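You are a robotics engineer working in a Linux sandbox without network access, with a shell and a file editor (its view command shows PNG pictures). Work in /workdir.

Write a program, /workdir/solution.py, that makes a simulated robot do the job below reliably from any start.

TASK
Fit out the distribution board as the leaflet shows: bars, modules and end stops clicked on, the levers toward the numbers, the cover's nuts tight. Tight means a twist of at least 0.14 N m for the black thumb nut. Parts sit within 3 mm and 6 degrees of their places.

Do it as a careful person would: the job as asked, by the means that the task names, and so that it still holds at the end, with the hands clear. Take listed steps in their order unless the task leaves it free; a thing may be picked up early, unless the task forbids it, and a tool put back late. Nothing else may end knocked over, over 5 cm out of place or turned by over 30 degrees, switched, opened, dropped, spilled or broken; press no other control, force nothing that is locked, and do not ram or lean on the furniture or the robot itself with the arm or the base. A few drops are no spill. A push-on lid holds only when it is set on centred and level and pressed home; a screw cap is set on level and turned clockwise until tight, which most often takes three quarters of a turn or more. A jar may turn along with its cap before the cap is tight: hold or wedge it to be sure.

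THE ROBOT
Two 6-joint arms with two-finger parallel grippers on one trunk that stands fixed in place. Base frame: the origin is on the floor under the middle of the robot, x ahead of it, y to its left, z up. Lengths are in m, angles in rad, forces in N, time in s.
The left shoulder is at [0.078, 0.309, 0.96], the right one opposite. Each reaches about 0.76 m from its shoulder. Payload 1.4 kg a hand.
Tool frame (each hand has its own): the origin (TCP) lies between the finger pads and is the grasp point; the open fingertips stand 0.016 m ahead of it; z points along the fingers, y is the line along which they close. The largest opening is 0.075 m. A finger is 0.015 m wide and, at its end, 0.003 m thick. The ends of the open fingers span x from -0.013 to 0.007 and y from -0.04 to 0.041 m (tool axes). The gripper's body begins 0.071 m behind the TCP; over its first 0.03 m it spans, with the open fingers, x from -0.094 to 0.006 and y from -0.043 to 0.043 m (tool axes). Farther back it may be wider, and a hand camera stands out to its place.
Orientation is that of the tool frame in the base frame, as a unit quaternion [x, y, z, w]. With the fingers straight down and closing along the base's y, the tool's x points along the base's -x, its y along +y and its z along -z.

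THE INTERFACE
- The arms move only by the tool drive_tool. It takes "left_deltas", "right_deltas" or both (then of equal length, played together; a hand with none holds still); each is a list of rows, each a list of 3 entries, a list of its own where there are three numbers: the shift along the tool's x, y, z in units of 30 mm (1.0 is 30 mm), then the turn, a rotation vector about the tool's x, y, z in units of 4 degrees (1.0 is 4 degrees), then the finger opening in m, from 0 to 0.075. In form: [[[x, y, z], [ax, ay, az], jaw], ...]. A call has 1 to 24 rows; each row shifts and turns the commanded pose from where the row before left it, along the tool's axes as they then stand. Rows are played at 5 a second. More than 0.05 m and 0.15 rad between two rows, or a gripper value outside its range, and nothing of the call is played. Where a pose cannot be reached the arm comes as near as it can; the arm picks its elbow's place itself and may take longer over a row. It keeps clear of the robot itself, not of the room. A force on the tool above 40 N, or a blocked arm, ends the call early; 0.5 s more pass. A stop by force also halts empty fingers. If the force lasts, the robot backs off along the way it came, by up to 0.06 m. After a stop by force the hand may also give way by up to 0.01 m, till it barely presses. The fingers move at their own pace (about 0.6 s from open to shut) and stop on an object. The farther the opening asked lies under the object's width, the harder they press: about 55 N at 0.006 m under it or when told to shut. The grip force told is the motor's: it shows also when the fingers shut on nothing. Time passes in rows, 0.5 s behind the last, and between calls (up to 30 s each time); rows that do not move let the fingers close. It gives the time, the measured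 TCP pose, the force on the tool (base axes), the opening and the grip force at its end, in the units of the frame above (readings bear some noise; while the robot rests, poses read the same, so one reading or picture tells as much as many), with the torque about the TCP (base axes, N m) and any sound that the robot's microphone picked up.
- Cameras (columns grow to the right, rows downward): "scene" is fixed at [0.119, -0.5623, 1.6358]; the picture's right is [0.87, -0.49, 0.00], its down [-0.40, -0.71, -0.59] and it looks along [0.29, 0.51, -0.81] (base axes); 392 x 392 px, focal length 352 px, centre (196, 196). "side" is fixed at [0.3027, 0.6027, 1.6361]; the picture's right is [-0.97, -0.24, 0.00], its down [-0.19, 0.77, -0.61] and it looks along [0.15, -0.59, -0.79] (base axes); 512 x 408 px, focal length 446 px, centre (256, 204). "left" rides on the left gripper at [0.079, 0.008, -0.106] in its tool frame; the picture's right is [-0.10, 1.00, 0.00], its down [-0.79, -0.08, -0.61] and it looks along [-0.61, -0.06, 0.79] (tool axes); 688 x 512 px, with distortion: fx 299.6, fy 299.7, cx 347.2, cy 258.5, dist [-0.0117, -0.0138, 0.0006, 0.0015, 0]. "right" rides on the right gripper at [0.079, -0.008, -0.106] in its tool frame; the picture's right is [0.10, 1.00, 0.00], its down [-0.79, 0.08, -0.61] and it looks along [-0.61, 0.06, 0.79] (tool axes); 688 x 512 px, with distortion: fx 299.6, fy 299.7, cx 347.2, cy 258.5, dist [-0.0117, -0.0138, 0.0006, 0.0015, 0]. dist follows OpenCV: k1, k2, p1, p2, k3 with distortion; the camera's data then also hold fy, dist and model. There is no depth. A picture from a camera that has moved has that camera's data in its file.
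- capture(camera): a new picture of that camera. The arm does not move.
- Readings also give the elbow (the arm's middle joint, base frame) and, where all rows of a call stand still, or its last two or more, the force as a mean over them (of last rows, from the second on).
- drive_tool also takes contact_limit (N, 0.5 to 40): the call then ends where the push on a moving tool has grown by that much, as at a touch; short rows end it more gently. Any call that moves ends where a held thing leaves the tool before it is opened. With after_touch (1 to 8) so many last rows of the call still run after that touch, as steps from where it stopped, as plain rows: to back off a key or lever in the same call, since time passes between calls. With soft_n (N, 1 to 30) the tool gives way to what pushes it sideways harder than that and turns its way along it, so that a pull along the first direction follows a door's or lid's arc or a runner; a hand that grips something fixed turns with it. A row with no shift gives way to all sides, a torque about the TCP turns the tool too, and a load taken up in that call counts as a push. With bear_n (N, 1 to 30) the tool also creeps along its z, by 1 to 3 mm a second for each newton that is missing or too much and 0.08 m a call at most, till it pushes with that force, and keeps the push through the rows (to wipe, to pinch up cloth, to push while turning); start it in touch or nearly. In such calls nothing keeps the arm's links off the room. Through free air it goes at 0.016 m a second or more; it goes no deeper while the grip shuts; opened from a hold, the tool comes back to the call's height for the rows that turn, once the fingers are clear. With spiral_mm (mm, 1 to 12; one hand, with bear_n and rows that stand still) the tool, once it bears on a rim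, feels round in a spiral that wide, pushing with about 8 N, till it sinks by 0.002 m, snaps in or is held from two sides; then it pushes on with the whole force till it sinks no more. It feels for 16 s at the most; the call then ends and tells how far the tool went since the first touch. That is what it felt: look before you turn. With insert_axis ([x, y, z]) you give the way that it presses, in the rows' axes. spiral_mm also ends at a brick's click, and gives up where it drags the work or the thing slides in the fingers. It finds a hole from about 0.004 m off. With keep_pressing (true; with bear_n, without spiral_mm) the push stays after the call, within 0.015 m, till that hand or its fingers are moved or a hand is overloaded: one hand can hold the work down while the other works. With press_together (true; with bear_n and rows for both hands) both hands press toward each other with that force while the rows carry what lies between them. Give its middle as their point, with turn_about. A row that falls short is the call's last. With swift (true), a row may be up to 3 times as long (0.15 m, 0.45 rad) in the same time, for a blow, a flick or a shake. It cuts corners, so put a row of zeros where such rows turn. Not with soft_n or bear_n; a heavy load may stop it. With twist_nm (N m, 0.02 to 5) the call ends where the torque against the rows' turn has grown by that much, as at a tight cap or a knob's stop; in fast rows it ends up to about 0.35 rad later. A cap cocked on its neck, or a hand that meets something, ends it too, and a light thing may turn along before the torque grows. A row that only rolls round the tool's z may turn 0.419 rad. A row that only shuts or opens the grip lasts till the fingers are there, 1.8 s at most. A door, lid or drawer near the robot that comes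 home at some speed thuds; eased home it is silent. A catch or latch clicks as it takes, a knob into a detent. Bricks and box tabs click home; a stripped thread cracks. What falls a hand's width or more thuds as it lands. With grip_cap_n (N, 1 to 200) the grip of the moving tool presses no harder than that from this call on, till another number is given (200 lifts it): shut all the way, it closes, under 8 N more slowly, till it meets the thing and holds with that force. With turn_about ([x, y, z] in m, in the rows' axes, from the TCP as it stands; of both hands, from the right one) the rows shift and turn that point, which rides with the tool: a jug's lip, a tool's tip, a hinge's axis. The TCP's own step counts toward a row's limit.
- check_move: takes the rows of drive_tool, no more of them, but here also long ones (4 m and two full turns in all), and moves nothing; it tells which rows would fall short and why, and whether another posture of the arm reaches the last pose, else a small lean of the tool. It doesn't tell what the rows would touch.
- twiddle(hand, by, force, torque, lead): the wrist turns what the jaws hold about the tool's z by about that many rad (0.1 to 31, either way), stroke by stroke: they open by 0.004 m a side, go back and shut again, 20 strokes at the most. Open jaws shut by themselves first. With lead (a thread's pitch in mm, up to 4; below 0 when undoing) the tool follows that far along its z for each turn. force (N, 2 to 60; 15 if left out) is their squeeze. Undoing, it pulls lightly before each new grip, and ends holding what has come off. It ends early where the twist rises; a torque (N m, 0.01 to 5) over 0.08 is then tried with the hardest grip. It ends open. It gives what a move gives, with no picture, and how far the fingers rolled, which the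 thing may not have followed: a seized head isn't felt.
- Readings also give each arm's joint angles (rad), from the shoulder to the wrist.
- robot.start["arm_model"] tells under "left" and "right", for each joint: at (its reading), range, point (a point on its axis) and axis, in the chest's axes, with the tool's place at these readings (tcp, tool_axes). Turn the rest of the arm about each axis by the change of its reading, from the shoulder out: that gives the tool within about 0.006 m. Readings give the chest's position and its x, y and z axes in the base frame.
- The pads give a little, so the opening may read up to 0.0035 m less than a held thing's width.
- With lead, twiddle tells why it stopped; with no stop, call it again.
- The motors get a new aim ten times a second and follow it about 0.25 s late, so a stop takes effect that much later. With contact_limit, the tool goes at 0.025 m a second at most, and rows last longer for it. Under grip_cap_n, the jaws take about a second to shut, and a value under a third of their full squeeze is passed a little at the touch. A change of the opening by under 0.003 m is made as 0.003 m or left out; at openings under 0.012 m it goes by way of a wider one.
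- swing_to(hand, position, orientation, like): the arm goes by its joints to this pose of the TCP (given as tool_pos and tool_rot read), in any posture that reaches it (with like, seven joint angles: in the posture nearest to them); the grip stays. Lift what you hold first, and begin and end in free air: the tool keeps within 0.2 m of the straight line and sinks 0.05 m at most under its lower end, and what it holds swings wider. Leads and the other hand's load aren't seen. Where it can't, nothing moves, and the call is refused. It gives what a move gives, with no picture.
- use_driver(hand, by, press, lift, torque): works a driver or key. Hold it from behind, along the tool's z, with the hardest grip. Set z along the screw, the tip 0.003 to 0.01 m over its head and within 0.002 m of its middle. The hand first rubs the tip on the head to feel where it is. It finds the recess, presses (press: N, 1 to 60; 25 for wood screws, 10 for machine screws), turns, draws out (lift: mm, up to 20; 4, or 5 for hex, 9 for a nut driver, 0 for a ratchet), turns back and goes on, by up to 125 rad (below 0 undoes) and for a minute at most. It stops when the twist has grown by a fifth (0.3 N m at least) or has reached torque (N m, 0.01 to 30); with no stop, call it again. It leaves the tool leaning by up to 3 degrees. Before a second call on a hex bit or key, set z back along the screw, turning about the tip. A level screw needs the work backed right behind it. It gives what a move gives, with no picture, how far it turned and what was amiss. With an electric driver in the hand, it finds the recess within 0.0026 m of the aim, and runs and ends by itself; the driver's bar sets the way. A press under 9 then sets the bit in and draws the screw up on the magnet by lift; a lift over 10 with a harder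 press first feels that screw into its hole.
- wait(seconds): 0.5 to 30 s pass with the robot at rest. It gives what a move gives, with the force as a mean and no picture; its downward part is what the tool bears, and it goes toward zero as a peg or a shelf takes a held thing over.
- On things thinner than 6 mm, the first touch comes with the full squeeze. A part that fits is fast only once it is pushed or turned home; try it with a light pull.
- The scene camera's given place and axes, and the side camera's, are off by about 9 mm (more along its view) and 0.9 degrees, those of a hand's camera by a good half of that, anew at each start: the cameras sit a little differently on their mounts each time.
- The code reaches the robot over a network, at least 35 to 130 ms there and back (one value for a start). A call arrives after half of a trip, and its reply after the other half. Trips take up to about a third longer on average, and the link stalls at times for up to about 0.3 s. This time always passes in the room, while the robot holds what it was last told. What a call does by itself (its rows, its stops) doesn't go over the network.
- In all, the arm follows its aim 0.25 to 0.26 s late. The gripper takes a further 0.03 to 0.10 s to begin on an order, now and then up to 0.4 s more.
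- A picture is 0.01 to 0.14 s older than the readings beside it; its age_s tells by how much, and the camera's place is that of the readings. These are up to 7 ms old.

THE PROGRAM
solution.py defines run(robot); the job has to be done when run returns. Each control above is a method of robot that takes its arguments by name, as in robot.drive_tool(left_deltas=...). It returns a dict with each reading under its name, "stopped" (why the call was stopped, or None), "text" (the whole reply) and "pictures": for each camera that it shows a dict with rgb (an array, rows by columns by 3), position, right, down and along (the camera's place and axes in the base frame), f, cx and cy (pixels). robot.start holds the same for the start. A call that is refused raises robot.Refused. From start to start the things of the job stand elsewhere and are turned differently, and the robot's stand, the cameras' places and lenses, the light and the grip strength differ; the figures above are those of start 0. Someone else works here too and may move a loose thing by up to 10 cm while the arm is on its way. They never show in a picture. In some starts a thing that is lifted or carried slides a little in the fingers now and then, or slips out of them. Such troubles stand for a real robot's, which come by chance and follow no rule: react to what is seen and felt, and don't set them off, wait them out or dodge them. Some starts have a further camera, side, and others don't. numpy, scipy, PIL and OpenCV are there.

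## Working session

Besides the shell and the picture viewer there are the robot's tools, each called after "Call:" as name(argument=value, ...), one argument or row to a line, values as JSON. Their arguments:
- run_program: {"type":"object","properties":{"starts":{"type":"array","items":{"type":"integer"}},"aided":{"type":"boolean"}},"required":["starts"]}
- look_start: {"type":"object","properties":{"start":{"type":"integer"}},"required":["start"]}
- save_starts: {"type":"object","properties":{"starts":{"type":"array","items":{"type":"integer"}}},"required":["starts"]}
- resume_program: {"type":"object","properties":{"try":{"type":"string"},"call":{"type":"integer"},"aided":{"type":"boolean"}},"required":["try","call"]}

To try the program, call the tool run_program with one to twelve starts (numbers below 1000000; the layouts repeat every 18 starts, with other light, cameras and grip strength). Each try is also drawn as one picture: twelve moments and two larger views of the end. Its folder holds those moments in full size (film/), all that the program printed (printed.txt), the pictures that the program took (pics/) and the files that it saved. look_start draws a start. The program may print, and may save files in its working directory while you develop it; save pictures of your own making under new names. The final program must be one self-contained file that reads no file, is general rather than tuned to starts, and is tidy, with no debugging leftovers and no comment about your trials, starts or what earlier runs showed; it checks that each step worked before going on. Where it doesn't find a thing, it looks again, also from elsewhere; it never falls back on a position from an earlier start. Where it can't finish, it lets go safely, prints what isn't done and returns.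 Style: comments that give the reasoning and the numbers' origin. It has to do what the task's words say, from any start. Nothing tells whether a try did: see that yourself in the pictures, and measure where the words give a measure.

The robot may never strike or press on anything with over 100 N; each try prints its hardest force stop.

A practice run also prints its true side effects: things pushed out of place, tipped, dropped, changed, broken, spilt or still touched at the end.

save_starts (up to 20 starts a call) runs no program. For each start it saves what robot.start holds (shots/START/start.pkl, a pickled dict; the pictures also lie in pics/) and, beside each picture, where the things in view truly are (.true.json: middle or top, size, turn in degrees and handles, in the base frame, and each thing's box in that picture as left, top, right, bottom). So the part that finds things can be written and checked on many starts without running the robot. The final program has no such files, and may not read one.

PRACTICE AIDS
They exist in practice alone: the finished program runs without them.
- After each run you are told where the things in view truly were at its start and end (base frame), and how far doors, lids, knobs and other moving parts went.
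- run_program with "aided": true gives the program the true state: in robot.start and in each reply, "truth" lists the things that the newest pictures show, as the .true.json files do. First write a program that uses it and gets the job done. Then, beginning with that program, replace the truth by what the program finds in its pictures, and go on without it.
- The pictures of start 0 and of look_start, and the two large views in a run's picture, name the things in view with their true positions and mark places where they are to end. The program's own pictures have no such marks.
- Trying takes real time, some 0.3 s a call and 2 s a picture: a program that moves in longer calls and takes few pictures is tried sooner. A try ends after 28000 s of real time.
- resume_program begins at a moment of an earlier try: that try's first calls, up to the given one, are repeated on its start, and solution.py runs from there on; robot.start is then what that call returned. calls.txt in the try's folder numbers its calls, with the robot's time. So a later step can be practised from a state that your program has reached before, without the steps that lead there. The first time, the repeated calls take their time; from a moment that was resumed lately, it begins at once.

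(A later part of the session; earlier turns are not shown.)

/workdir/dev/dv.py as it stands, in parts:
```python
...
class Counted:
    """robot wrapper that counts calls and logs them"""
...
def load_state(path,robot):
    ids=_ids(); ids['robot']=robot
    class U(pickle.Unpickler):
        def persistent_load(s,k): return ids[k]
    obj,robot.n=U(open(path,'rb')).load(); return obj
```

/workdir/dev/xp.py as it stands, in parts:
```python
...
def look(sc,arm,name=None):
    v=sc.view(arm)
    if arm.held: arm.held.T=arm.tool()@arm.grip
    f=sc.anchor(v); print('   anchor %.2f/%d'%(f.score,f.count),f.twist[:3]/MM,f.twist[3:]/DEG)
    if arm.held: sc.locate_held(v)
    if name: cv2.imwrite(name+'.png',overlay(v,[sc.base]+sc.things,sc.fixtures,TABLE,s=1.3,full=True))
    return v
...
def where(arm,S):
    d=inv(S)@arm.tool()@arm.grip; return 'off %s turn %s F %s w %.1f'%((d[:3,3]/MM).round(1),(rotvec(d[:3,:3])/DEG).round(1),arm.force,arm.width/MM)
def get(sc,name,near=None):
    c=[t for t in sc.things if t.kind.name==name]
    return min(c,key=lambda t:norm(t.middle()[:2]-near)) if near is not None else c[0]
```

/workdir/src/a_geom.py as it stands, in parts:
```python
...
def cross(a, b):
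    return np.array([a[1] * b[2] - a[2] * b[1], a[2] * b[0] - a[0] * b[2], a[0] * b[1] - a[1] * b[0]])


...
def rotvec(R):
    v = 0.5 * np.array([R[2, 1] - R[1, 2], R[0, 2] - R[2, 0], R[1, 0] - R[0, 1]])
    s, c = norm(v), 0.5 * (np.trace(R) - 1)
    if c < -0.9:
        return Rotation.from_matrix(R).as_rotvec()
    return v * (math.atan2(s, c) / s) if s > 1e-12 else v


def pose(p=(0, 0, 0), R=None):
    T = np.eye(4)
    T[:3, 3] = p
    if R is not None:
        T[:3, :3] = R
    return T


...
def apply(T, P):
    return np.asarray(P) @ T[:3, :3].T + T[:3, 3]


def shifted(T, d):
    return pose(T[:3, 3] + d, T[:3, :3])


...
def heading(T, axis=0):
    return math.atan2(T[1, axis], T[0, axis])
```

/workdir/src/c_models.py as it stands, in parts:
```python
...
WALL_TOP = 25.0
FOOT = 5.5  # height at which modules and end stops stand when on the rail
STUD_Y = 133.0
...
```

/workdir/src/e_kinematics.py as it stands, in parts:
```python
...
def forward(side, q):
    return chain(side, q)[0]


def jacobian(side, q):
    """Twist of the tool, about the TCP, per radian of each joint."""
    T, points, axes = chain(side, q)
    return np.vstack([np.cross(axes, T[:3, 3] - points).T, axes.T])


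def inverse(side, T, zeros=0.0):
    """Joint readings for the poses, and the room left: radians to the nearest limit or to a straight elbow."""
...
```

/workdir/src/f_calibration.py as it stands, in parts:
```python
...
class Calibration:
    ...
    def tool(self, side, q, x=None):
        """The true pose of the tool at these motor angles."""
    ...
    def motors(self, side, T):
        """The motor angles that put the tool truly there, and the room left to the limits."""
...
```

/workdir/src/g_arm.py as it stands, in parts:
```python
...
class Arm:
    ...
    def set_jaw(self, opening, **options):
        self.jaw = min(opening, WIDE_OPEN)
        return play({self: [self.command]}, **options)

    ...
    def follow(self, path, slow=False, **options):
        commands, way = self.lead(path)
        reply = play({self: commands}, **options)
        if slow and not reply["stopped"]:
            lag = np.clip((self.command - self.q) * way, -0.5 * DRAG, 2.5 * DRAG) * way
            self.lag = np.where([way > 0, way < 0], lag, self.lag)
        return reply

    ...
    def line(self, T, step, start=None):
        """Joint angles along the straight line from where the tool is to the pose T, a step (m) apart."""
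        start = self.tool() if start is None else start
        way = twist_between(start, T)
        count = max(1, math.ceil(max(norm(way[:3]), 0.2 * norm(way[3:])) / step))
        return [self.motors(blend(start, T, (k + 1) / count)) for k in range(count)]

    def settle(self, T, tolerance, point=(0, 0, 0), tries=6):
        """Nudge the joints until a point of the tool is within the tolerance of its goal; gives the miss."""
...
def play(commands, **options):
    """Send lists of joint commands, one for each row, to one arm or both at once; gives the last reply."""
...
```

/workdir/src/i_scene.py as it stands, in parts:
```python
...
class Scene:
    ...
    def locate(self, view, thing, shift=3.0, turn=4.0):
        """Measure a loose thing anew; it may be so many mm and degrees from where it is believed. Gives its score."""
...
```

Call:
resume_program(
  try="013_start0",
  call=27,
)

```text
start 0: the program ran to its end; ended at 174 s after 86 calls; force stops 0; side effects: none; picture: runs/018_start0/film.png
truly, at the start (base frame, m): black cable entry middle [0.532, 0.367, 0.751], turned 145.0 degrees; black cable entry middle [0.541, -0.219, 0.751], turned 108.0 degrees; copper busbar middle [0.313, 0.073, 0.743], turned 101.0 degrees; board cover middle [0.676, -0.035, 0.771], turned -90.0 degrees; wide red main switch middle [0.365, 0.316, 0.758], turned -139.0 degrees; wide black leakage breaker middle [0.715, -0.26, 0.758], turned -85.0 degrees; yellow band breaker middle [0.575, 0.161, 0.778], turned -102.0 degrees; blue band breaker middle [0.343, 0.208, 0.778], turned -68.0 degrees; blue band breaker middle [0.594, -0.281, 0.778], turned -103.0 degrees; red band breaker middle [0.461, -0.242, 0.778], turned -87.0 degrees;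 green band breaker middle [0.472, 0.216, 0.778], turned -72.0 degrees; red band breaker middle [0.443, 0.141, 0.778], turned -90.0 degrees; green band breaker middle [0.424, -0.332, 0.778], turned -103.0 degrees; plain blank module middle [0.581, -0.366, 0.749], turned 35.0 degrees; grey end stop middle [0.691, 0.212, 0.745], turned -42.0 degrees; black thumb nut middle [0.381, 0.091, 0.747], turned 96.0 degrees
truly, at the end (base frame, m): black cable entry middle [0.532, 0.367, 0.751], turned 145.0 degrees; black cable entry middle [0.541, -0.219, 0.751], turned 108.0 degrees; copper busbar middle [0.313, 0.073, 0.743], turned 101.0 degrees; board cover middle [0.676, -0.035, 0.771], turned -90.0 degrees; wide red main switch middle [0.365, 0.316, 0.758], turned -139.0 degrees; wide black leakage breaker middle [0.715, -0.26, 0.758], turned -85.0 degrees; yellow band breaker middle [0.575, 0.161, 0.778], turned -102.0 degrees; blue band breaker middle [0.343, 0.208, 0.778], turned -68.0 degrees; blue band breaker middle [0.594, -0.281, 0.778], turned -103.0 degrees; red band breaker middle [0.461, -0.242, 0.778], turned -87.0 degrees; green band breaker middle [0.472, 0.216, 0.778], turned -72.0 degrees; red band breaker middle [0.443, 0.141, 0.778], turned -90.0 degrees; green band breaker middle [0.424, -0.332, 0.778], turned -103.0 degrees; plain blank module middle [0.581, -0.366, 0.749], turned 35.0 degrees; grey end stop middle [0.691, 0.212, 0.745], turned -42.0 degrees; black thumb nut middle [0.381, 0.091, 0.747], turned 96.0 degrees
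```

```bash
cd /workdir && cut -c1-150 runs/018_start0/log.txt | grep -v "^left_\|^right_\|^chest"
```

```text
   [call 29 check_move] None {'left hand would fall short': 'row 1 (row 1: joint 4 at its end (1 is at the shoulder); short by 0.475 m and 0.0 rad; no
left hand would fall short: row 1 (row 1: joint 4 at its end (1 is at the shoulder); short by 0.475 m and 0.0 rad; no clear posture reaches the last p
z30 down 59.6 [  1.5  -0.4 -25.5 -10.1 -10.3   0.1] [  0.5   2.2 -24.2   6.2 -10.1   3.9] [2.9 0.3 2.8] [-1.7  0.1  2.1]
z30 up   60.4 [ -3.   -0.2  -7.8 -10.   22.8   0.2] [-2.7  1.5 -7.3  6.3 16.   2.3] [-2.5 -0.2 -3.8] [-1.  -0.1 -3.1]
z30 down 61.3 [  1.    0.  -26.4 -10.2 -10.    2. ] [  1.8   1.3 -23.1   7.6 -13.7   2.1] [ 1.7 -0.3  3.7] [-0.3 -0.6  2.5]
z30 up   62.1 [ -1.1  -0.9  -7.3 -10.3  16.1   1.7] [-1.1  1.3 -4.8  7.6 14.3  2.1] [-2.4 -0.2 -3.7] [-4.2 -0.5 -3.4]
z30 down 63.0 [  4.3  -1.2 -23.8 -10.3 -15.9   1.9] [  1.    1.5 -24.2   6.5 -11.5   2.3] [0.3 1.4 4.1] [ 1.5 -0.2  2.8]
z30 up   63.8 [ -1.2  -2.6  -7.6 -10.2  20.1   0.1] [-3.1  1.1 -6.6  7.5 20.   2. ] [-3.2  0.6 -4.6] [ 0.  -0.7 -3.6]
z30 down 64.6 [  4.   -2.7 -24.1 -10.3 -14.4   0.1] [  1.8   0.9 -23.4   7.7 -14.    0.2] [0.8 0.7 3.1] [0.5 1.5 3.1]
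z30 up   65.4 [ -0.2  -2.4  -6.3 -10.2  17.8   1.9] [-0.9  1.  -6.7  6.2 11.6  2. ] [-3.  -0.8 -3.9] [-3.6  0.4 -2.1]
z30 down 66.3 [  4.4  -1.6 -23.  -10.3 -15.6   4. ] [  2.    1.2 -25.4   6.3 -14.    2.1] [ 4.8 -0.9  2.7] [0.2 0.  2.9]
z30 up   67.1 [ -3.5  -2.3  -7.3 -10.1  26.6   1.9] [-2.7  1.7 -8.6  6.2 19.4  2. ] [-0.3  1.  -3.9] [-1.8  0.4 -4.1]
z30 down 67.9 [  2.   -1.1 -24.5 -10.2 -10.6   5.8] [  0.9   2.  -25.1   6.1 -10.3   3.8] [ 5.6 -0.8  2.4] [ 1.4 -0.5  3.5]
z30 up   68.8 [ -4.5  -1.9  -7.3 -10.3  25.9   3.8] [-3.8  1.1 -8.7  7.7 22.1  1.9] [-1.   0.3 -3.9] [-1.4 -0.2 -3.6]
z30 down 69.6 [  1.8  -2.1 -23.2 -10.3 -14.2   2. ] [  1.1   0.8 -25.1   6.1 -10.1   1.9] [ 1.2 -0.1  3.2] [ 1.5 -0.7  2. ]
z30 up   70.4 [ -1.8  -1.5  -4.9 -10.1  17.9   4. ] [-1.8  0.7 -7.5  7.8 15.9  0.1] [-4.7 -1.  -4.1] [ 0.9  0.4 -3.2]
z30 down 71.2 [  1.3  -2.  -23.5 -10.3 -11.8   3.7] [ -0.2   0.6 -26.7   7.4  -7.6   1.7] [1.8 0.1 3.1] [ 1.2 -0.5  2.2]
z30 up   72.1 [ -3.9  -2.2  -8.  -10.1  22.5   2. ] [-2.1  1.2 -6.8  6.1 18.   2.2] [-1.8  0.8 -3.2] [-1.2 -1.2 -3.6]
z30 down 72.9 [ -0.8  -1.4 -26.8 -10.2  -8.1   4.1] [  2.1   0.5 -23.8   6.3 -13.7   0.1] [ 4.6 -0.9  1.7] [-1.3  0.6  2.6]
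z30 up   73.8 [ -4.5  -0.7  -7.  -10.2  24.1   5.9] [-0.4  0.9 -5.7  7.6 12.   1.9] [-3.8  0.1 -3.8] [-1.4  0.  -2.5]
z30 down 74.6 [  1.1  -0.8 -23.2 -10.2 -14.1   5.8] [  1.4   1.3 -25.1   6.4 -12.    2.2] [ 1.7 -0.4  2. ] [ 0.6 -0.1  2.4]
z30 up   75.4 [-2.  -0.8 -4.3 -8.6 15.8  5.9] [-0.9  1.2 -6.9  7.5 12.3  2.1] [-2.7  0.2 -4.6] [-0.3 -0.5 -3.4]
z30 down 76.3 [  2.7  -0.2 -21.1  -8.3 -14.3   6. ] [  1.4   0.8 -24.2   5.7 -10.6   2. ] [-0.3 -0.3  2.7] [1.  0.3 2.1]
z30 up   77.1 [-2.7  1.1 -5.7 -9.9 19.9  5.9] [-4.8  0.5 -9.5  7.3 24.  -0. ] [-1.8 -0.7 -4.6] [ 2.4  1.  -3.6]
z30 down 77.9 [  1.1   3.  -23.8  -9.5 -10.5   6. ] [ -0.9   0.3 -27.4   5.8  -8.    0. ] [ 2.4 -1.2  2.4] [5.4 0.7 2.2]
z30 up   78.8 [-2.2  1.4 -5.2 -8.4 18.5  1.8] [ -5.1   0.3 -10.6   5.8  21.9   0. ] [-2.8 -0.1 -2.5] [ 0.1 -0.5 -4.2]
z30 down 79.6 [  2.6   1.  -24.4  -8.2 -16.2   1.9] [ -0.2   0.5 -27.7   5.8 -12.    0.1] [2.6 0.3 3.1] [ 0.1 -0.1  2.5]
z30 up   80.4 [-3.   1.8 -7.5 -8.3 20.6  3.6] [-1.7  1.3 -7.1  4.3 12.2  2.4] [-1.4 -0.5 -3.8] [-2.5  0.3 -2.7]
z30 down 81.3 [  1.7   1.9 -23.4  -8.3 -12.1   3.7] [  1.6   1.  -26.5   5.6 -15.7   2.1] [2.  0.2 3.4] [ 2.4 -0.5  2.4]
z30 up   82.1 [-3.   0.6 -5.3 -9.9 22.2  1.9] [-3.1  0.5 -8.4  5.9 18.5  0.1] [-3.1  0.7 -4.5] [ 1.5  0.8 -4.7]
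z30 down 82.9 [  3.2  -0.8 -22.5  -8.3 -16.1  -0.1] [ -0.    1.3 -26.1   5.9  -8.1   2.2] [2.5 1.6 3.6] [ 1.9 -0.3  1.8]
z30 up   83.8 [-1.7 -0.7 -4.8 -8.3 19.5 -0.2] [-1.8  0.7 -7.   6.  15.9  0.2] [-0.9  0.7 -3. ] [-0.8  0.4 -3.8]
z30 down 84.6 [  3.7  -0.1 -24.1  -8.1 -19.4   0.1] [  0.3   0.1 -26.5   5.7  -9.9  -0.1] [-1.1 -0.9  3. ] [-2.1  0.6  2.5]
z30 up   85.4 [-4.2 -2.3 -9.1 -8.3 24.6 -2.1] [-0.9  0.7 -7.9  6.  12.4  0.2] [-0.6  1.  -4.1] [-2.9 -0.5 -2.7]
z30 down 86.2 [  2.6  -2.1 -25.3  -8.2 -16.7  -2.1] [  0.8   0.5 -27.7   5.8 -12.5   0.1] [2.8 1.4 2.3] [0.4 0.3 3.8]
z30 up   87.1 [-4.  -0.8 -8.3 -8.5 24.2  1.6] [-1.5  0.3 -7.8  5.8 14.1  0. ] [-2.6 -1.5 -4.1] [ 2.4  0.7 -2.5]
z30 down 87.9 [  2.8  -0.8 -24.2  -8.4 -17.8   1.5] [  2.    0.3 -25.4   5.8 -14.3   0. ] [1.3 0.2 4.1] [ 0.8 -0.5  2.9]
z30 up   88.8 [-5.1 -0.2 -8.3 -8.2 24.3  1.9] [-0.9  0.2 -6.7  5.7 12.8 -0. ] [ 2.1 -1.3 -3.2] [-1.7  0.9 -3.6]
z30 down 89.6 [  0.1  -0.5 -24.   -8.3 -10.9   1.7] [  1.4   0.8 -27.3   5.7 -14.3   2. ] [5.  0.4 2.5] [0.2 0.3 3.1]
z30 up   90.4 [-5.8 -0.4 -6.2 -8.3 23.9  1.8] [-2.9  0.2 -9.1  4.3 18.2  0.1] [-2.1 -0.8 -4.6] [ 1.1  0.1 -3.1]
z30 down 91.3 [  1.3  -1.1 -23.2  -8.3 -19.3   0.2] [  1.1   1.3 -25.5   5.6 -11.9   3.9] [1.1 0.3 3.4] [1.5 0.5 2.7]
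z30 up   92.1 [-3.8 -1.2 -6.  -8.1 17.6  0.1] [-0.4  1.3 -6.5  5.7 11.5  2.3] [-3.6  0.  -4.4] [-1.9  0.1 -2.4]
   [call 70 check_move] None {'left hand would fall short': 'row 1 (row 1: joint 4 at its end (1 is at the shoulder); short by 0.476 m and 0.0 rad; no
left hand would fall short: row 1 (row 1: joint 4 at its end (1 is at the shoulder); short by 0.476 m and 0.0 rad; no clear posture reaches the last p
y20 + 93.2 [-1.3 16.3 -3.9 -8.3  8.1  4. ] [-0.4 19.1 -5.6  7.3  8.7  7.6] [-1.2 -0.6 -2.4] [ 3.6 -1.1 -2. ]
y20 - 94.0 [-1.2 -0.4 -3.9 -8.3  8.7 -2.1] [ 0.4  2.8 -5.5  5.7  8.1  0. ] [-5.6  0.5 -2.9] [ 5.6  1.4 -1.6]
y20 + 94.8 [-1.5 17.8 -2.9 -8.5  8.4  3.7] [-0.2 19.9 -4.7  6.1 10.   5.9] [-1.1 -0.2 -2.1] [-6.1 -1.7 -2.9]
y20 - 95.7 [-0.7  1.8 -2.3 -8.2  6.9 -1.9] [ 0.8  3.3 -4.7  5.6  7.   1.9] [-0.5  1.7 -1.5] [ 0.4  1.5 -0.5]
y20 + 96.5 [-0.9 19.8 -2.2 -8.4  6.4  3.7] [ 0.5 18.9 -4.3  5.9  7.5  5.8] [-1.4  0.  -2.2] [ 0.4 -0.2 -2. ]
y20 - 97.4 [-0.6  0.6 -2.1 -8.2  7.9 -2. ] [ 0.8  3.4 -4.3  5.7  7.7 -0.1] [-3.3  0.5 -2.3] [ 3.   0.3 -0.5]
y20 + 98.2 [-0.5 16.8 -2.2 -8.3  6.   2.3] [ 0.2 19.1 -4.2  6.1  8.2  4.2] [-3.9 -0.5 -2.5] [-2.9 -1.  -3. ]
y20 - 99.0 [ 0.1 -0.2 -2.1 -9.6  5.7 -1.9] [ 1.2  3.6 -4.3  4.3  7.1  0.1] [-0.4  0.3  0.1] [-0.3  1.2 -0.6]
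y20 + 99.9 [-0.4 17.1 -2.1 -8.3  5.8  2. ] [ 0.9 19.2 -4.5  7.4  5.9  5.8] [-2.   0.  -0.5] [ 2.4 -1.3  0.7]
y20 - 100.7 [ 0.1  0.5 -2.2 -8.2  5.7 -2. ] [ 1.4  2.5 -4.2  5.9  5.5  0.2] [-2.1  0.7 -0.6] [5.3 0.6 0.8]
y20 + 101.5 [-0.5 17.1 -1.8 -8.3  5.6  2. ] [ 0.7 18.2 -4.7  7.7  5.9  4.2] [ 4.4 -1.3 -0.6] [ 3.1 -1.1  0.5]
y20 - 102.3 [ 0.1 -0.5 -2.  -8.2  5.6 -2.2] [ 0.9  1.5 -4.6  5.6  6.5 -0.1] [-0.6  0.6 -1.2] [ 3.2  1.3 -0.8]
y20 + 103.2 [-0.5 16.4 -2.  -8.3  5.9  2. ] [ 0.  19.6 -4.6  6.   8.2  4.1] [ 4.3  0.7 -0.4] [-1.6 -0.2 -1.6]
y20 - 104.0 [-0.  -1.1 -1.9 -8.1  5.6 -3.8] [ 0.8  3.9 -4.7  5.9  6.7  0.2] [ 0.3  0.1 -0.1] [-2.   0.7 -1. ]
y20 + 104.9 [-0.4 16.5 -1.9 -9.6  4.4  2.2] [-0.1 20.3 -4.5  6.   8.6  4.1] [ 3.  -1.2  0.7] [-4.6 -0.5 -2.8]
y20 - 105.7 [ 0.2  0.5 -2.1 -8.2  5.2 -2. ] [ 1.1  3.1 -4.3  5.9  5.5  0.1] [3.5 1.7 0.6] [1.5 0.5 0.4]
y20 + 106.8 [-0.3 17.5 -2.  -8.3  5.3  1.8] [ 0.6 19.4 -4.3  7.5  5.6  3.8] [ 3.5 -0.1 -0.3] [ 4.4 -1.4 -0.4]
y20 - 107.6 [-0.3 -0.  -1.7 -8.   5.6 -3.5] [ 0.9  3.  -4.5  5.8  7.4  0.1] [ 2.2  0.9 -0.4] [-0.4  0.7 -1.3]
y20 + 108.5 [-0.7 17.7 -1.7 -8.2  5.9  1.9] [ 0.2 19.8 -4.6  6.   6.6  5.8] [-3.4 -0.6 -1.9] [ 1.4 -0.6  0. ]
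y20 - 109.3 [-0.   0.3 -1.9 -8.1  5.5 -2.2] [ 0.6  3.2 -4.   5.9  7.8  0.2] [-1.8  0.8 -1.2] [ 2.3  1.6 -1.3]
y20 + 110.2 [-0.3 16.7 -1.8 -8.3  5.5  2.2] [ 0.1 20.5 -4.5  6.1  7.7  4.2] [-3.6 -0.9 -1.2] [-1.6 -1.  -1.4]
y20 - 111.0 [-0.   0.3 -1.7 -8.1  5.3 -2.2] [ 0.8  4.3 -4.4  5.7  6.5  0. ] [ 0.   0.6 -0.3] [-0.4  0.3 -0.2]
y20 + 111.9 [-0.3 17.9 -1.7 -7.7  4.3  1.9] [ 0.5 19.6 -4.3  6.2  5.7  4. ] [-0.9 -0.4  0. ] [ 2.5 -0.8 -0.4]
y20 - 112.7 [ 0.1  0.8 -1.7 -8.1  4.  -1.9] [-0.6  2.6 -5.5  6.  10.5  0.2] [ 2.3  0.9 -1.1] [3.9 0.6 0.5]
y20 + 113.5 [-0.  17.  -1.9 -7.9  3.9  1.9] [-1.5 20.  -5.3  6.1 12.5  5.9] [-2.4 -1.5 -0.6] [-0.2 -1.1 -1.6]
y20 - 114.4 [ 0.2  0.2 -1.6 -8.2  3.7 -2.2] [-0.9  2.7 -5.   5.8 12.   0.4] [3.3 0.7 0.7] [ 1.   0.5 -2.1]
y20 + 115.2 [-0.3 16.1 -1.9 -7.8  5.4  2.2] [-1.5 20.4 -4.9  6.  12.3  4.1] [-0.2 -0.8 -2.1] [-3.6 -0.9 -3.7]
y20 - 116.0 [-0.  -1.  -1.8 -9.4  5.3 -3.6] [-0.2  3.6 -5.1  5.7  8.8  0. ] [3.  0.6 0. ] [ 0.9  0.8 -0.3]
y20 + 116.9 [-0.5 17.2 -1.6 -7.8  5.3  2. ] [-0.9 19.5 -4.7  6.  10.5  4.1] [ 2.8 -1.  -0.6] [-3.5 -1.6 -2.6]
y20 - 117.7 [ 0.1 -0.2 -1.9 -8.2  5.2 -2. ] [-0.   3.  -4.5  5.8  9.6  0.1] [-3.6  2.2 -0.8] [ 0.8  1.2 -2.3]
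y1x20 + 122.3 [-0.2 17.6 -1.6 -7.7  3.6  3.8] [-0.6 19.3 -4.3  6.1  9.4  6.2] [0.9 0.4 1.2] [ 0.2 -1.3 -1.3]
y1x20 - 127.0 [ 0.2  0.2 -1.7 -8.   3.8 -3.9] [ 0.6  2.9 -4.1  5.7  7.  -2. ] [ 2.4  1.1 -0.4] [ 2.1  0.2 -0.2]
y1x20 + 131.6 [-0.4 16.5 -1.6 -7.8  4.2  2. ] [-0.4 18.7 -4.   6.1  7.5  5.8] [ 0.5 -0.3  0. ] [ 2.3 -0.8  0.5]
y1x20 - 136.2 [ 0.  -0.4 -1.3 -8.1  3.7 -3.8] [ 0.7  3.1 -3.8  5.8  5.5 -1.9] [ 2.3  0.9 -0.7] [ 4.1  1.1 -0.3]
y1x20 + 140.9 [-0.1 16.5 -1.5 -6.4  3.7  3.5] [-0.4 18.8 -3.8  5.5  6.6  6. ] [-1.  -1.  -0.6] [-1.8 -0.7 -1.2]
y1x20 - 145.5 [ 0.2 -0.1 -1.4 -7.8  3.3 -4. ] [ 0.4  3.4 -3.5  5.6  5.7 -2.1] [1.5 1.2 1. ] [ 2.4  1.3 -0.9]
y1x20 + 150.1 [ 0.1 16.4 -1.2 -6.5  1.9  3.5] [ 0.1 18.3 -3.5  5.5  4.2  5.7] [ 4.3  0.8 -0.4] [ 2.4 -0.8  0.3]
y1x20 - 154.8 [ 0.1  0.3 -1.3 -7.6  3.3 -3.9] [ 0.4  1.8 -3.3  5.7  4.5 -1.7] [0.3 1.1 0.6] [ 2.   0.9 -0.8]
y1x20 + 159.4 [ 0.  17.  -1.2 -7.8  2.1  3.9] [-0.  19.6 -3.3  5.8  5.5  6.1] [-2.1 -1.2 -1.6] [ 3.6 -0.6  0.1]
y1x20 - 164.1 [ 0.2  1.  -1.2 -7.6  2.  -3.9] [ 0.5  2.7 -3.2  5.8  4.3 -1.7] [ 0.1  0.7 -0.3] [ 3.8  0.6 -0.2]
y1x20 + 168.7 [-0.  16.8 -1.2 -6.3  1.7  3.7] [-0.2 18.8 -3.   5.7  5.4  5.9] [ 1.9 -0.3  1.2] [-1.3 -1.2 -1.1]
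y1x20 - 173.3 [ 0.3  0.2 -1.1 -7.6  1.8 -3.9] [ 0.5  3.  -2.9  5.6  4.  -1.9] [5.3 1.2 1.1] [-1.2  1.4 -0.9]
   [call 113 check_move] None {'left hand would fall short': 'row 1 (row 1: joint 4 at its end (1 is at the shoulder); short by 0.476 m and 0.0 rad; n
left hand would fall short: row 1 (row 1: joint 4 at its end (1 is at the shoulder); short by 0.476 m and 0.0 rad; no clear posture reaches the last p
wall 82 cpu 1
```

```bash
cd /workdir && cat >> dev/xp.py <<'EOF'
STIFFNESS=np.array([80,80,80,10,10,10.])
def push_offsets(a,force,point):
    q=a.q+a.calibration.x[a.calibration.PART[a.side]][:6]
    return jacobian(a.side,q).T@np.r_[force,cross(point-a.tool()[:3,3],force)]/STIFFNESS
def press(a,S,newtons,point):
    c0=a.command.copy(); q=a.motors(S@inv(a.grip)); off=push_offsets(a,-newtons*Z,point)
    r=play({a:[q+off*s for s in (0.15,0.3,0.45,0.6,0.75,0.9,1,1,1)]}); print('pressed',newtons,where(a,S),r.get(a.name+'_mean force'),off*1e3,(a.q-q)*1e3)
    heard=r.get('heard')
    r=play({a:[q+off*s for s in (0.7,0.4,0.15,0.1)]}); print('eased',where(a,S))
    return heard
EOF
cat dev/head.txt > solution.py && cat >> solution.py <<'EOF'
@logged
def run(robot):
    lib.DEBUG=False
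    robot=Counted(robot); sc,S0=load_state('/workdir/runs/014_start0/hover.state',robot); L,R=sc.arms; a=L
    for dy in (-9,-6,-4.5,-3,-2,-1,0):
        S=S0@pose((0,dy*MM,0)); foot=apply(a.grip,(0,0,0))
        T=shifted(S,0.012*Z)@inv(a.grip); a.follow(a.line(T,4*MM),slow=True); a.settle(T,0.7*MM,foot,3)
        a.follow(a.line(shifted(T,-0.012*Z),2*MM),slow=True); print('dy',dy,where(a,S0))
        if press(a,S,22,apply(S,(0,0,0.03))): break
    print(where(a,S0)); a.jaw=0.056; a.set_jaw(0.056); a.set_jaw(0.056)
    t=a.held; t.T=S; a.held=None
    a.follow(a.line(shifted(a.tool(),0.04*Z),6*MM)); v=look(sc,a); t.flat=False; lib.DEBUG=True; sc.locate(v,t); d=inv(S0)@t.T; print(d[:3,3]/MM,rotvec(d[:3,:3])/DEG)
    print('base',sc.base.T[:3,3],heading(sc.base.T)/DEG,'seat',S0[:3,3]); look(sc,a,'after')
EOF
```

```text
(no output)
```

Call:
resume_program(
  try="014_start0",
  call=59,
)

```text
start 0: the program ran to its end; ended at 151 s after 38 calls; force stops 0; side effects: none; picture: runs/019_start0/film.png
truly, at the start (base frame, m): black cable entry middle [0.532, 0.367, 0.751], turned 145.0 degrees; black cable entry middle [0.541, -0.219, 0.751], turned 108.0 degrees; copper busbar middle [0.313, 0.073, 0.743], turned 101.0 degrees; board cover middle [0.676, -0.035, 0.771], turned -90.0 degrees; wide red main switch middle [0.365, 0.316, 0.758], turned -139.0 degrees; wide black leakage breaker middle [0.715, -0.26, 0.758], turned -85.0 degrees; yellow band breaker middle [0.575, 0.161, 0.778], turned -102.0 degrees; blue band breaker middle [0.343, 0.208, 0.778], turned -68.0 degrees; blue band breaker middle [0.594, -0.281, 0.778], turned -103.0 degrees; red band breaker middle [0.461, -0.242, 0.778], turned -87.0 degrees; green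 band breaker middle [0.472, 0.216, 0.778], turned -72.0 degrees; red band breaker middle [0.443, 0.141, 0.778], turned -90.0 degrees; green band breaker middle [0.424, -0.332, 0.778], turned -103.0 degrees; plain blank module middle [0.581, -0.366, 0.749], turned 35.0 degrees; grey end stop middle [0.691, 0.212, 0.745], turned -42.0 degrees; black thumb nut middle [0.381, 0.091, 0.747], turned 96.0 degrees
truly, at the end (base frame, m): black cable entry middle [0.532, 0.367, 0.751], turned 145.0 degrees; black cable entry middle [0.541, -0.219, 0.751], turned 108.0 degrees; copper busbar middle [0.313, 0.073, 0.743], turned 101.0 degrees; board cover middle [0.676, -0.035, 0.771], turned -90.0 degrees; wide red main switch middle [0.365, 0.316, 0.758], turned -139.0 degrees; wide black leakage breaker middle [0.715, -0.26, 0.758], turned -85.0 degrees; yellow band breaker middle [0.575, 0.161, 0.778], turned -102.0 degrees; blue band breaker middle [0.343, 0.208, 0.778], turned -68.0 degrees; blue band breaker middle [0.594, -0.281, 0.778], turned -103.0 degrees; red band breaker middle [0.461, -0.242, 0.778], turned -87.0 degrees; green band breaker middle [0.472, 0.216, 0.778], turned -72.0 degrees; red band breaker middle [0.485, -0.067, 0.785], turned -90.0 degrees; green band breaker middle [0.424, -0.332, 0.778], turned -103.0 degrees; plain blank module middle [0.581, -0.366, 0.749], turned 35.0 degrees; grey end stop middle [0.691, 0.212, 0.745], turned -42.0 degrees; black thumb nut middle [0.381, 0.091, 0.747], turned 96.0 degrees
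```

```bash
cd /workdir && cat runs/019_start0/log.txt
```

```text
dy -9 off [-0.2 -9.2  1. ] turn [-0.1 -0.1 -0.1] F [-2.   1.2 -0.5] w 44.4
pressed 22 off [-3.3  6.  -5.7] turn [1.1 0.6 0.2] F [-2.9  2.2 20.4] w 44.4 [-2.13, 1.07, 20.4] [  0.    151.352  85.425 130.229  84.604   1.279] [-1.044  2.986 11.008  7.784  9.307 -1.399]
eased off [-0.8  0.6 -0.3] turn [-0.   0.1  0.1] F [-8.6  6.   1.7] w 44.4
dy -6 off [ 1.2 -7.8  2. ] turn [-0.4 -0.3 -0. ] F [10.7 -6.2  0.4] w 44.4
pressed 22 off [-3.5  6.1 -6.7] turn [1.1 0.8 0.4] F [ 5.  -5.  20.3] w 44.4 [1.03, -1.45, 20.17] [  0.    150.805  85.257 129.325  85.36    0.181] [-1.213  4.404 12.54   4.626  9.704  3.439]
eased off [ 0.9  0.4 -0.2] turn [-0.3  0.1  0.3] F [-6.5  3.8  2.4] w 44.4
dy -4.5 off [ 0.  -5.8  1.2] turn [-0.2 -0.5 -0.3] F [ 7.4 -4.3  2. ] w 44.4
pressed 22 off [-4.1  6.  -6.2] turn [1.  0.7 0.3] F [ 0.1  0.9 20.2] w 44.4 [-0.24, -0.39, 20.08] [  0.    150.56   85.374 130.96   82.749   2.033] [-1.152 -1.452 22.453 -0.346  7.592  1.617]
eased off [-0.1  0.3  0.3] turn [-0.4  0.1  0.2] F [ 7.6 -5.6  0.8] w 44.4
dy -3 off [ 0.2 -4.2  3.9] turn [-0.1 -0.   0. ] F [ 0.8 -1.1  1.3] w 44.4
pressed 22 off [-3.3  6.1 -5.1] turn [1.1 0.6 0.2] F [-4.   2.3 20.2] w 44.4 [-4.39, 2.61, 19.62] [  0.    150.257  84.867 125.973  84.93    0.378] [-1.155  2.125 10.476  8.856  9.72  -1.659]
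eased off [0.7 2.2 0.4] turn [ 0.3  0.2 -0.1] F [ 3.7 -1.7  1.8] w 44.4
dy -2 off [-0.5 -2.6  1.7] turn [-0.2 -0.1  0.1] F [ 4.6 -2.1  2.4] w 44.4
   [call 91 drive_tool] None {'heard': 'snap'}
pressed 22 off [-5.   7.9 -6.5] turn [1.3 0.8 0. ] F [-0.8  0.9 21.6] w 44.4 [-0.8, 1.11, 20.68] [  0.    150.081  85.174 129.72   85.482   1.443] [-1.771 -5.145 29.739  1.86   9.487 -5.236]
eased off [-0.4  2.4 -0.4] turn [0.1 0.2 0. ] F [-16.6  10.5   0.9] w 44.4
off [-0.4  0.4 -0.4] turn [0.1 0.2 0. ] F [-16.6  10.5   0.9] w 44.4
   anchor 0.76/450 [1.014 0.203 0.19 ] [ 0.001 -0.07   0.068]
   locate red breaker edges 0.78/256 colours 0.80 shown 1.00 [0.388 2.506 0.637] [-0.153  0.225 -0.097]
[0.194 0.396 0.633] [-0.157  0.222 -0.097]
base [ 0.485 -0.047  0.74 ] -1.0453213103154806 seat [ 0.484 -0.074  0.745]
   anchor 0.78/450 [0.135 0.152 0.088] [-0.012 -0.001  0.024]
wall 67 cpu 1
```

```bash
cd /workdir && sed -i 's/^FOOT = 5.5 /FOOT = 6.0 /' src/c_models.py && grep -n "FOOT" src/c_models.py && cat >> dev/xp.py <<'EOF'
def lean(a,S,newtons,point):
    q=a.motors(S@inv(a.grip)); off=push_offsets(a,-newtons*Z,point)
    r=play({a:[q+off*s for s in (0.5,1,1)]}); return r
def release(sc,a,S,name='after'):
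    w=a.width+8*MM; a.set_jaw(w); t=a.held; t.T=S; a.held=None
    a.follow(a.line(shifted(a.tool(),0.035*Z),6*MM)); v=look(sc,a); t.flat=False; sc.locate(v,t); d=inv(S)@t.T; print('rests at',d[:3,3]/MM,rotvec(d[:3,:3])/DEG)
    look(sc,a,name)
EOF
cat dev/head.txt > solution.py && cat >> solution.py <<'EOF'
@logged
def run(robot):
    lib.DEBUG=False
    robot=Counted(robot); sc,S0=load_state('/workdir/runs/014_start0/hover.state',robot); L,R=sc.arms; a=L
    for dx in (6,-6,4,-4,3,-3,2,-2,1,-1):
        S=S0@pose((dx*MM,0,0)); foot=apply(a.grip,(0,0,0))
        T=shifted(S,0.013*Z)@inv(a.grip); a.follow(a.line(T,4*MM),slow=True); a.settle(T,0.7*MM,foot,3)
        a.follow(a.line(shifted(T,-0.006*Z),2*MM),slow=True); print('dx',dx,where(a,S0))
        a.follow(a.line(shifted(T,-0.016*Z),2*MM)); print('     ',where(a,S0))
        a.lag=np.array([DRAG,-DRAG])
EOF
```

```text
8:FOOT = 6.0  # height at which modules and end stops stand when on the rail
21:                   box((s * 27, s * 33), (-119, 119), (3, FOOT), "plastic"),
```

Call:
resume_program(
  try="014_start0",
  call=59,
)

```text
start 0: the program ran to its end; ended at 175 s after 60 calls; force stops 0; side effects: board breaker5 is still touched; picture: runs/020_start0/film.png
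truly, at the start (base frame, m): black cable entry middle [0.532, 0.367, 0.751], turned 145.0 degrees; black cable entry middle [0.541, -0.219, 0.751], turned 108.0 degrees; copper busbar middle [0.313, 0.073, 0.743], turned 101.0 degrees; board cover middle [0.676, -0.035, 0.771], turned -90.0 degrees; wide red main switch middle [0.365, 0.316, 0.758], turned -139.0 degrees; wide black leakage breaker middle [0.715, -0.26, 0.758], turned -85.0 degrees; yellow band breaker middle [0.575, 0.161, 0.778], turned -102.0 degrees; blue band breaker middle [0.343, 0.208, 0.778], turned -68.0 degrees; blue band breaker middle [0.594, -0.281, 0.778], turned -103.0 degrees; red band breaker middle [0.461, -0.242, 0.778], turned -87.0 degrees; green band breaker middle [0.472, 0.216, 0.778], turned -72.0 degrees; red band breaker middle [0.443, 0.141, 0.778], turned -90.0 degrees; green band breaker middle [0.424, -0.332, 0.778], turned -103.0 degrees; plain blank module middle [0.581, -0.366, 0.749], turned 35.0 degrees; grey end stop middle [0.691, 0.212, 0.745], turned -42.0 degrees; black thumb nut middle [0.381, 0.091, 0.747], turned 96.0 degrees
truly, at the end (base frame, m): black cable entry middle [0.532, 0.367, 0.751], turned 145.0 degrees; black cable entry middle [0.541, -0.219, 0.751], turned 108.0 degrees; copper busbar middle [0.313, 0.073, 0.743], turned 101.0 degrees; board cover middle [0.676, -0.035, 0.771], turned -90.0 degrees; wide red main switch middle [0.365, 0.316, 0.758], turned -139.0 degrees; wide black leakage breaker middle [0.715, -0.26, 0.758], turned -85.0 degrees; yellow band breaker middle [0.575, 0.161, 0.778], turned -102.0 degrees; blue band breaker middle [0.343, 0.208, 0.778], turned -68.0 degrees; blue band breaker middle [0.594, -0.281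, 0.778], turned -103.0 degrees; red band breaker middle [0.461, -0.242, 0.778], turned -87.0 degrees; green band breaker middle [0.472, 0.216, 0.778], turned -72.0 degrees; red band breaker middle [0.484, -0.068, 0.786], turned -90.0 degrees; green band breaker middle [0.424, -0.332, 0.778], turned -103.0 degrees; plain blank module middle [0.581, -0.366, 0.749], turned 35.0 degrees; grey end stop middle [0.691, 0.212, 0.745], turned -42.0 degrees; black thumb nut middle [0.381, 0.091, 0.747], turned 96.0 degrees
```

```bash
cd /workdir && cat runs/020_start0/log.txt; ls tmp/*.png | head -50; ls
```

```text
dx 6 off [5.3 0.2 6.1] turn [0.1 0.1 0.1] F [ 4.6 -3.4  1.3] w 44.4
      off [5.4 0.4 4.7] turn [0.  0.1 0.1] F [ 2.1 -0.7  3.6] w 44.4
dx -6 off [-4.7 -2.6 10.8] turn [-0.3 -0.4 -0. ] F [11.1 -6.8 -1.5] w 44.4
      off [-2.4 -1.1  4.6] turn [-0.4 -0.6 -0.1] F [ 7.1 -4.3  4.5] w 44.4
dx 4 off [2.1 2.1 3.5] turn [0.3 0.5 0.2] F [10.  -7.  -1.4] w 44.4
      off [2.1 1.6 1.6] turn [0.2 0.3 0.2] F [ 9.2 -5.2  4.1] w 44.4
dx -4 off [-4.4  2.2  5.2] turn [0.4 0.4 0.1] F [-16.4  10.3  -1.2] w 44.4
      off [-0.3 -2.8  1.8] turn [-0.3 -0.7 -0.1] F [ 1.8 -1.5  1.4] w 44.4
dx 3 off [4.2 0.9 7.8] turn [ 0.1 -0.1  0.1] F [ 7.9 -5.9 -0.5] w 44.4
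      off [ 0.3 -0.6  1.1] turn [0.1 0.4 0. ] F [ 6.  -3.2  6.1] w 44.4
dx -3 off [-3.4  3.3  5.6] turn [0.4 0.3 0.1] F [ 8.7 -5.4  3.3] w 44.4
      off [-0.1 -0.7  1.2] turn [ 0.  -0.6 -0. ] F [-2.8  2.   3.9] w 44.4
dx 2 off [-0.3  4.7  4.5] turn [0.9 0.6 0.1] F [-7.5  4.1  1.2] w 44.4
      off [ 0.5 -0.2  1.6] turn [ 0.  -0.  -0.1] F [ 8.1 -5.   3.4] w 44.4
dx -2 off [-2.6  1.8  5.6] turn [0.5 0.1 0. ] F [ 7.4 -4.3  0.8] w 44.4
      off [0.4 0.4 1.3] turn [ 0.1 -0.5 -0.2] F [-1.5  0.5  1.8] w 44.4
dx 1 off [1.3 0.4 7.7] turn [0.  0.1 0. ] F [-5.7  4.2  0.6] w 44.4
      off [0.5 0.2 1.2] turn [-0.   0.1  0. ] F [ 5.2 -3.3  3.8] w 44.4
dx -1 off [-1.8  1.2  4.3] turn [ 0.4  0.3 -0.1] F [ 4.3 -2.6  0.6] w 44.4
      off [-0.3 -0.5  2.4] turn [-0.3 -0.6  0. ] F [ 8.9 -5.  -0.2] w 44.4
wall 82 cpu 1
tmp/a.png
tmp/b.png
tmp/bb0.png
tmp/bb1.png
tmp/bb2.png
tmp/bb3.png
tmp/bb4.png
tmp/bb5.png
tmp/bb6.png
tmp/bb7.png
tmp/bb8.png
tmp/bb9.png
tmp/c.png
tmp/det0.png
tmp/det1.png
tmp/det2.png
tmp/det3.png
tmp/det4.png
tmp/det5.png
tmp/det6.png
tmp/det7.png
tmp/det8.png
tmp/det9.png
tmp/m0.png
tmp/m1.png
dev
lst.py
lst2.py
pics
runs
shots
solution.py
src
start0
tmp
up.py
```

```bash
cd /workdir && cat dev/head.txt > solution.py && cat >> solution.py <<'EOF'
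@logged
def run(robot):
    robot=Counted(robot); sc=load_state('/workdir/runs/013_start0/survey.state',robot); L,R=sc.arms
    q0={L:np.array([0.2,0.95,0.85,1.0,1.15,-0.8]),R:np.array([-0.1,0.55,1.25,1.25,1.7,0.5])}
    play({a:[q0[a]]*2 for a in (L,R)}); T0={a:forward(a.side,q0[a]) for a in (L,R)}
    rng=np.random.default_rng(0); data=[]; foot=np.array([0,0,0.05])
    for a in (L,R): a.bias=np.zeros(6); a.drag=np.array([3.5,15,7,8,9,5])*1e-3
    def step(goals,soft,gain,rows=1):
        cmds={}; old={}
        for a in (L,R):
            q=inverse(a.side,goals[a])[0]; old[a]=a.q.copy()
            cmds[a]=[a.q+(q-a.q)*(k+1)/rows+a.bias+a.drag*np.clip((q-a.q)/soft,-1,1) for k in range(rows)]
        play(cmds); errs=[]
        for a in (L,R):
            lag=a.command-a.q-a.bias; moved=a.q-old[a]
            clear=(np.abs(moved)>2.5e-3)&(moved*lag>0)
            inn=np.where(clear,lag-np.sign(moved)*a.drag,lag-np.clip(lag,-a.drag,a.drag))
            a.bias=a.bias+gain*inn; a.drag=a.drag+0.04*inn*np.sign(lag)
            errs.append((apply(forward(a.side,a.q),foot)-apply(goals[a],foot))/MM)
            data.append((a.side,old[a],cmds[a],a.q.copy()))
        return errs
    for soft,gain,dz in ((2e-3,0.6,2),(5e-3,0.6,2),(2e-3,0.3,2),(5e-3,0.3,2),(4e-3,0.5,4)):
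        E=[]
        for rep in range(3):
            d=rng.normal(size=3)*0.01*(1,1,0)
            step({a:shifted(T0[a],d+0.05*Z) for a in (L,R)},soft,0.2,2)
            step({a:shifted(T0[a],d+0.025*Z) for a in (L,R)},soft,gain,4)
            E.append([step({a:shifted(T0[a],d+(25-dz*k)*MM*Z) for a in (L,R)},soft,gain) for k in range(1,8)])
        E=np.array(E); print(soft,gain,dz,'rms',np.sqrt((E[:,2:]**2).mean((0,1))).round(2).tolist(),'first',np.sqrt((E[:,:2]**2).mean((0,1))).round(2).tolist(),L.drag*1e3,R.drag*1e3,L.bias*1e3,R.bias*1e3)
    pickle.dump(data,open('data.pkl','wb'))
EOF
```

```text
(no output)
```

Call:
resume_program(
  try="013_start0",
  call=27,
)

```text
start 0: the program ran to its end; ended at 192 s after 136 calls; force stops 0; side effects: none; picture: runs/021_start0/film.png
truly, at the start (base frame, m): black cable entry middle [0.532, 0.367, 0.751], turned 145.0 degrees; black cable entry middle [0.541, -0.219, 0.751], turned 108.0 degrees; copper busbar middle [0.313, 0.073, 0.743], turned 101.0 degrees; board cover middle [0.676, -0.035, 0.771], turned -90.0 degrees; wide red main switch middle [0.365, 0.316, 0.758], turned -139.0 degrees; wide black leakage breaker middle [0.715, -0.26, 0.758], turned -85.0 degrees; yellow band breaker middle [0.575, 0.161, 0.778], turned -102.0 degrees; blue band breaker middle [0.343, 0.208, 0.778], turned -68.0 degrees; blue band breaker middle [0.594, -0.281, 0.778], turned -103.0 degrees; red band breaker middle [0.461, -0.242, 0.778], turned -87.0 degrees; green band breaker middle [0.472, 0.216, 0.778], turned -72.0 degrees; red band breaker middle [0.443, 0.141, 0.778], turned -90.0 degrees; green band breaker middle [0.424, -0.332, 0.778], turned -103.0 degrees; plain blank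 module middle [0.581, -0.366, 0.749], turned 35.0 degrees; grey end stop middle [0.691, 0.212, 0.745], turned -42.0 degrees; black thumb nut middle [0.381, 0.091, 0.747], turned 96.0 degrees
truly, at the end (base frame, m): black cable entry middle [0.532, 0.367, 0.751], turned 145.0 degrees; black cable entry middle [0.541, -0.219, 0.751], turned 108.0 degrees; copper busbar middle [0.313, 0.073, 0.743], turned 101.0 degrees; board cover middle [0.676, -0.035, 0.771], turned -90.0 degrees; wide red main switch middle [0.365, 0.316, 0.758], turned -139.0 degrees; wide black leakage breaker middle [0.715, -0.26, 0.758], turned -85.0 degrees; yellow band breaker middle [0.575, 0.161, 0.778], turned -102.0 degrees; blue band breaker middle [0.343, 0.208, 0.778], turned -68.0 degrees; blue band breaker middle [0.594, -0.281, 0.778], turned -103.0 degrees; red band breaker middle [0.461, -0.242, 0.778], turned -87.0 degrees; green band breaker middle [0.472, 0.216, 0.778], turned -72.0 degrees; red band breaker middle [0.443, 0.141, 0.778], turned -90.0 degrees; green band breaker middle [0.424, -0.332, 0.778], turned -103.0 degrees; plain blank module middle [0.581, -0.366, 0.749], turned 35.0 degrees; grey end stop middle [0.691, 0.212, 0.745], turned -42.0 degrees; black thumb nut middle [0.381, 0.091, 0.747], turned 96.0 degrees
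```

```bash
cd /workdir && cat runs/021_start0/log.txt
```

```text
0.002 0.6 2 rms [[2.06, 1.28, 4.32], [1.46, 0.56, 1.13]] first [[2.08, 0.89, 3.43], [0.7, 0.84, 0.87]] [ 2.963 18.573 22.923 15.65   7.665  4.885] [ 3.27  15.7   10.691  9.867  7.164  4.454] [  0.53    1.21   20.575 -16.833   3.551   2.775] [-1.559  2.428 -6.901  1.121 -0.531  1.894]
0.005 0.6 2 rms [[2.88, 1.17, 5.1], [0.78, 0.45, 1.28]] first [[2.48, 0.93, 4.93], [1.11, 0.21, 1.67]] [ 2.732 14.95  22.108 15.008  7.47   4.798] [ 3.545 16.02  10.022 10.188  7.361  5.528] [  1.597   5.039 -12.391  -2.171   2.217   2.204] [ -2.33   -1.556 -13.475   6.462  -2.948  -2.001]
0.002 0.3 2 rms [[3.76, 1.27, 6.28], [1.5, 0.52, 1.73]] first [[5.44, 1.31, 5.88], [0.95, 0.59, 0.99]] [ 2.713 17.319 23.571 15.14   7.62   4.33 ] [ 3.846 15.825 10.507  9.804  7.239  5.569] [ -1.339   4.59  -21.902   7.829  -1.781  -0.933] [-1.056  2.118 -7.244 10.15   0.222  0.123]
0.005 0.3 2 rms [[1.18, 0.51, 2.86], [0.84, 0.4, 1.79]] first [[2.07, 0.41, 3.04], [1.0, 0.42, 1.87]] [ 2.572 17.903 22.606 14.386  7.465  4.801] [ 3.561 15.932 10.569  9.661  6.743  5.951] [-0.12  -1.697 -8.568  3.277 -3.224 -1.185] [ -2.467  -0.455 -10.877   3.747   3.966  -2.506]
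0.004 0.5 4 rms [[1.05, 0.76, 3.44], [1.84, 0.44, 1.58]] first [[1.28, 0.68, 3.58], [1.83, 0.51, 2.39]] [ 3.107 20.829 26.638 15.921  7.189  4.881] [ 3.65  15.762 10.79   9.894  6.437  6.478] [-0.427 -8.501 -4.065  6.327 -2.077 -1.131] [ -4.217   1.861 -11.286   4.988   4.625  -1.146]
wall 98 cpu 1
```

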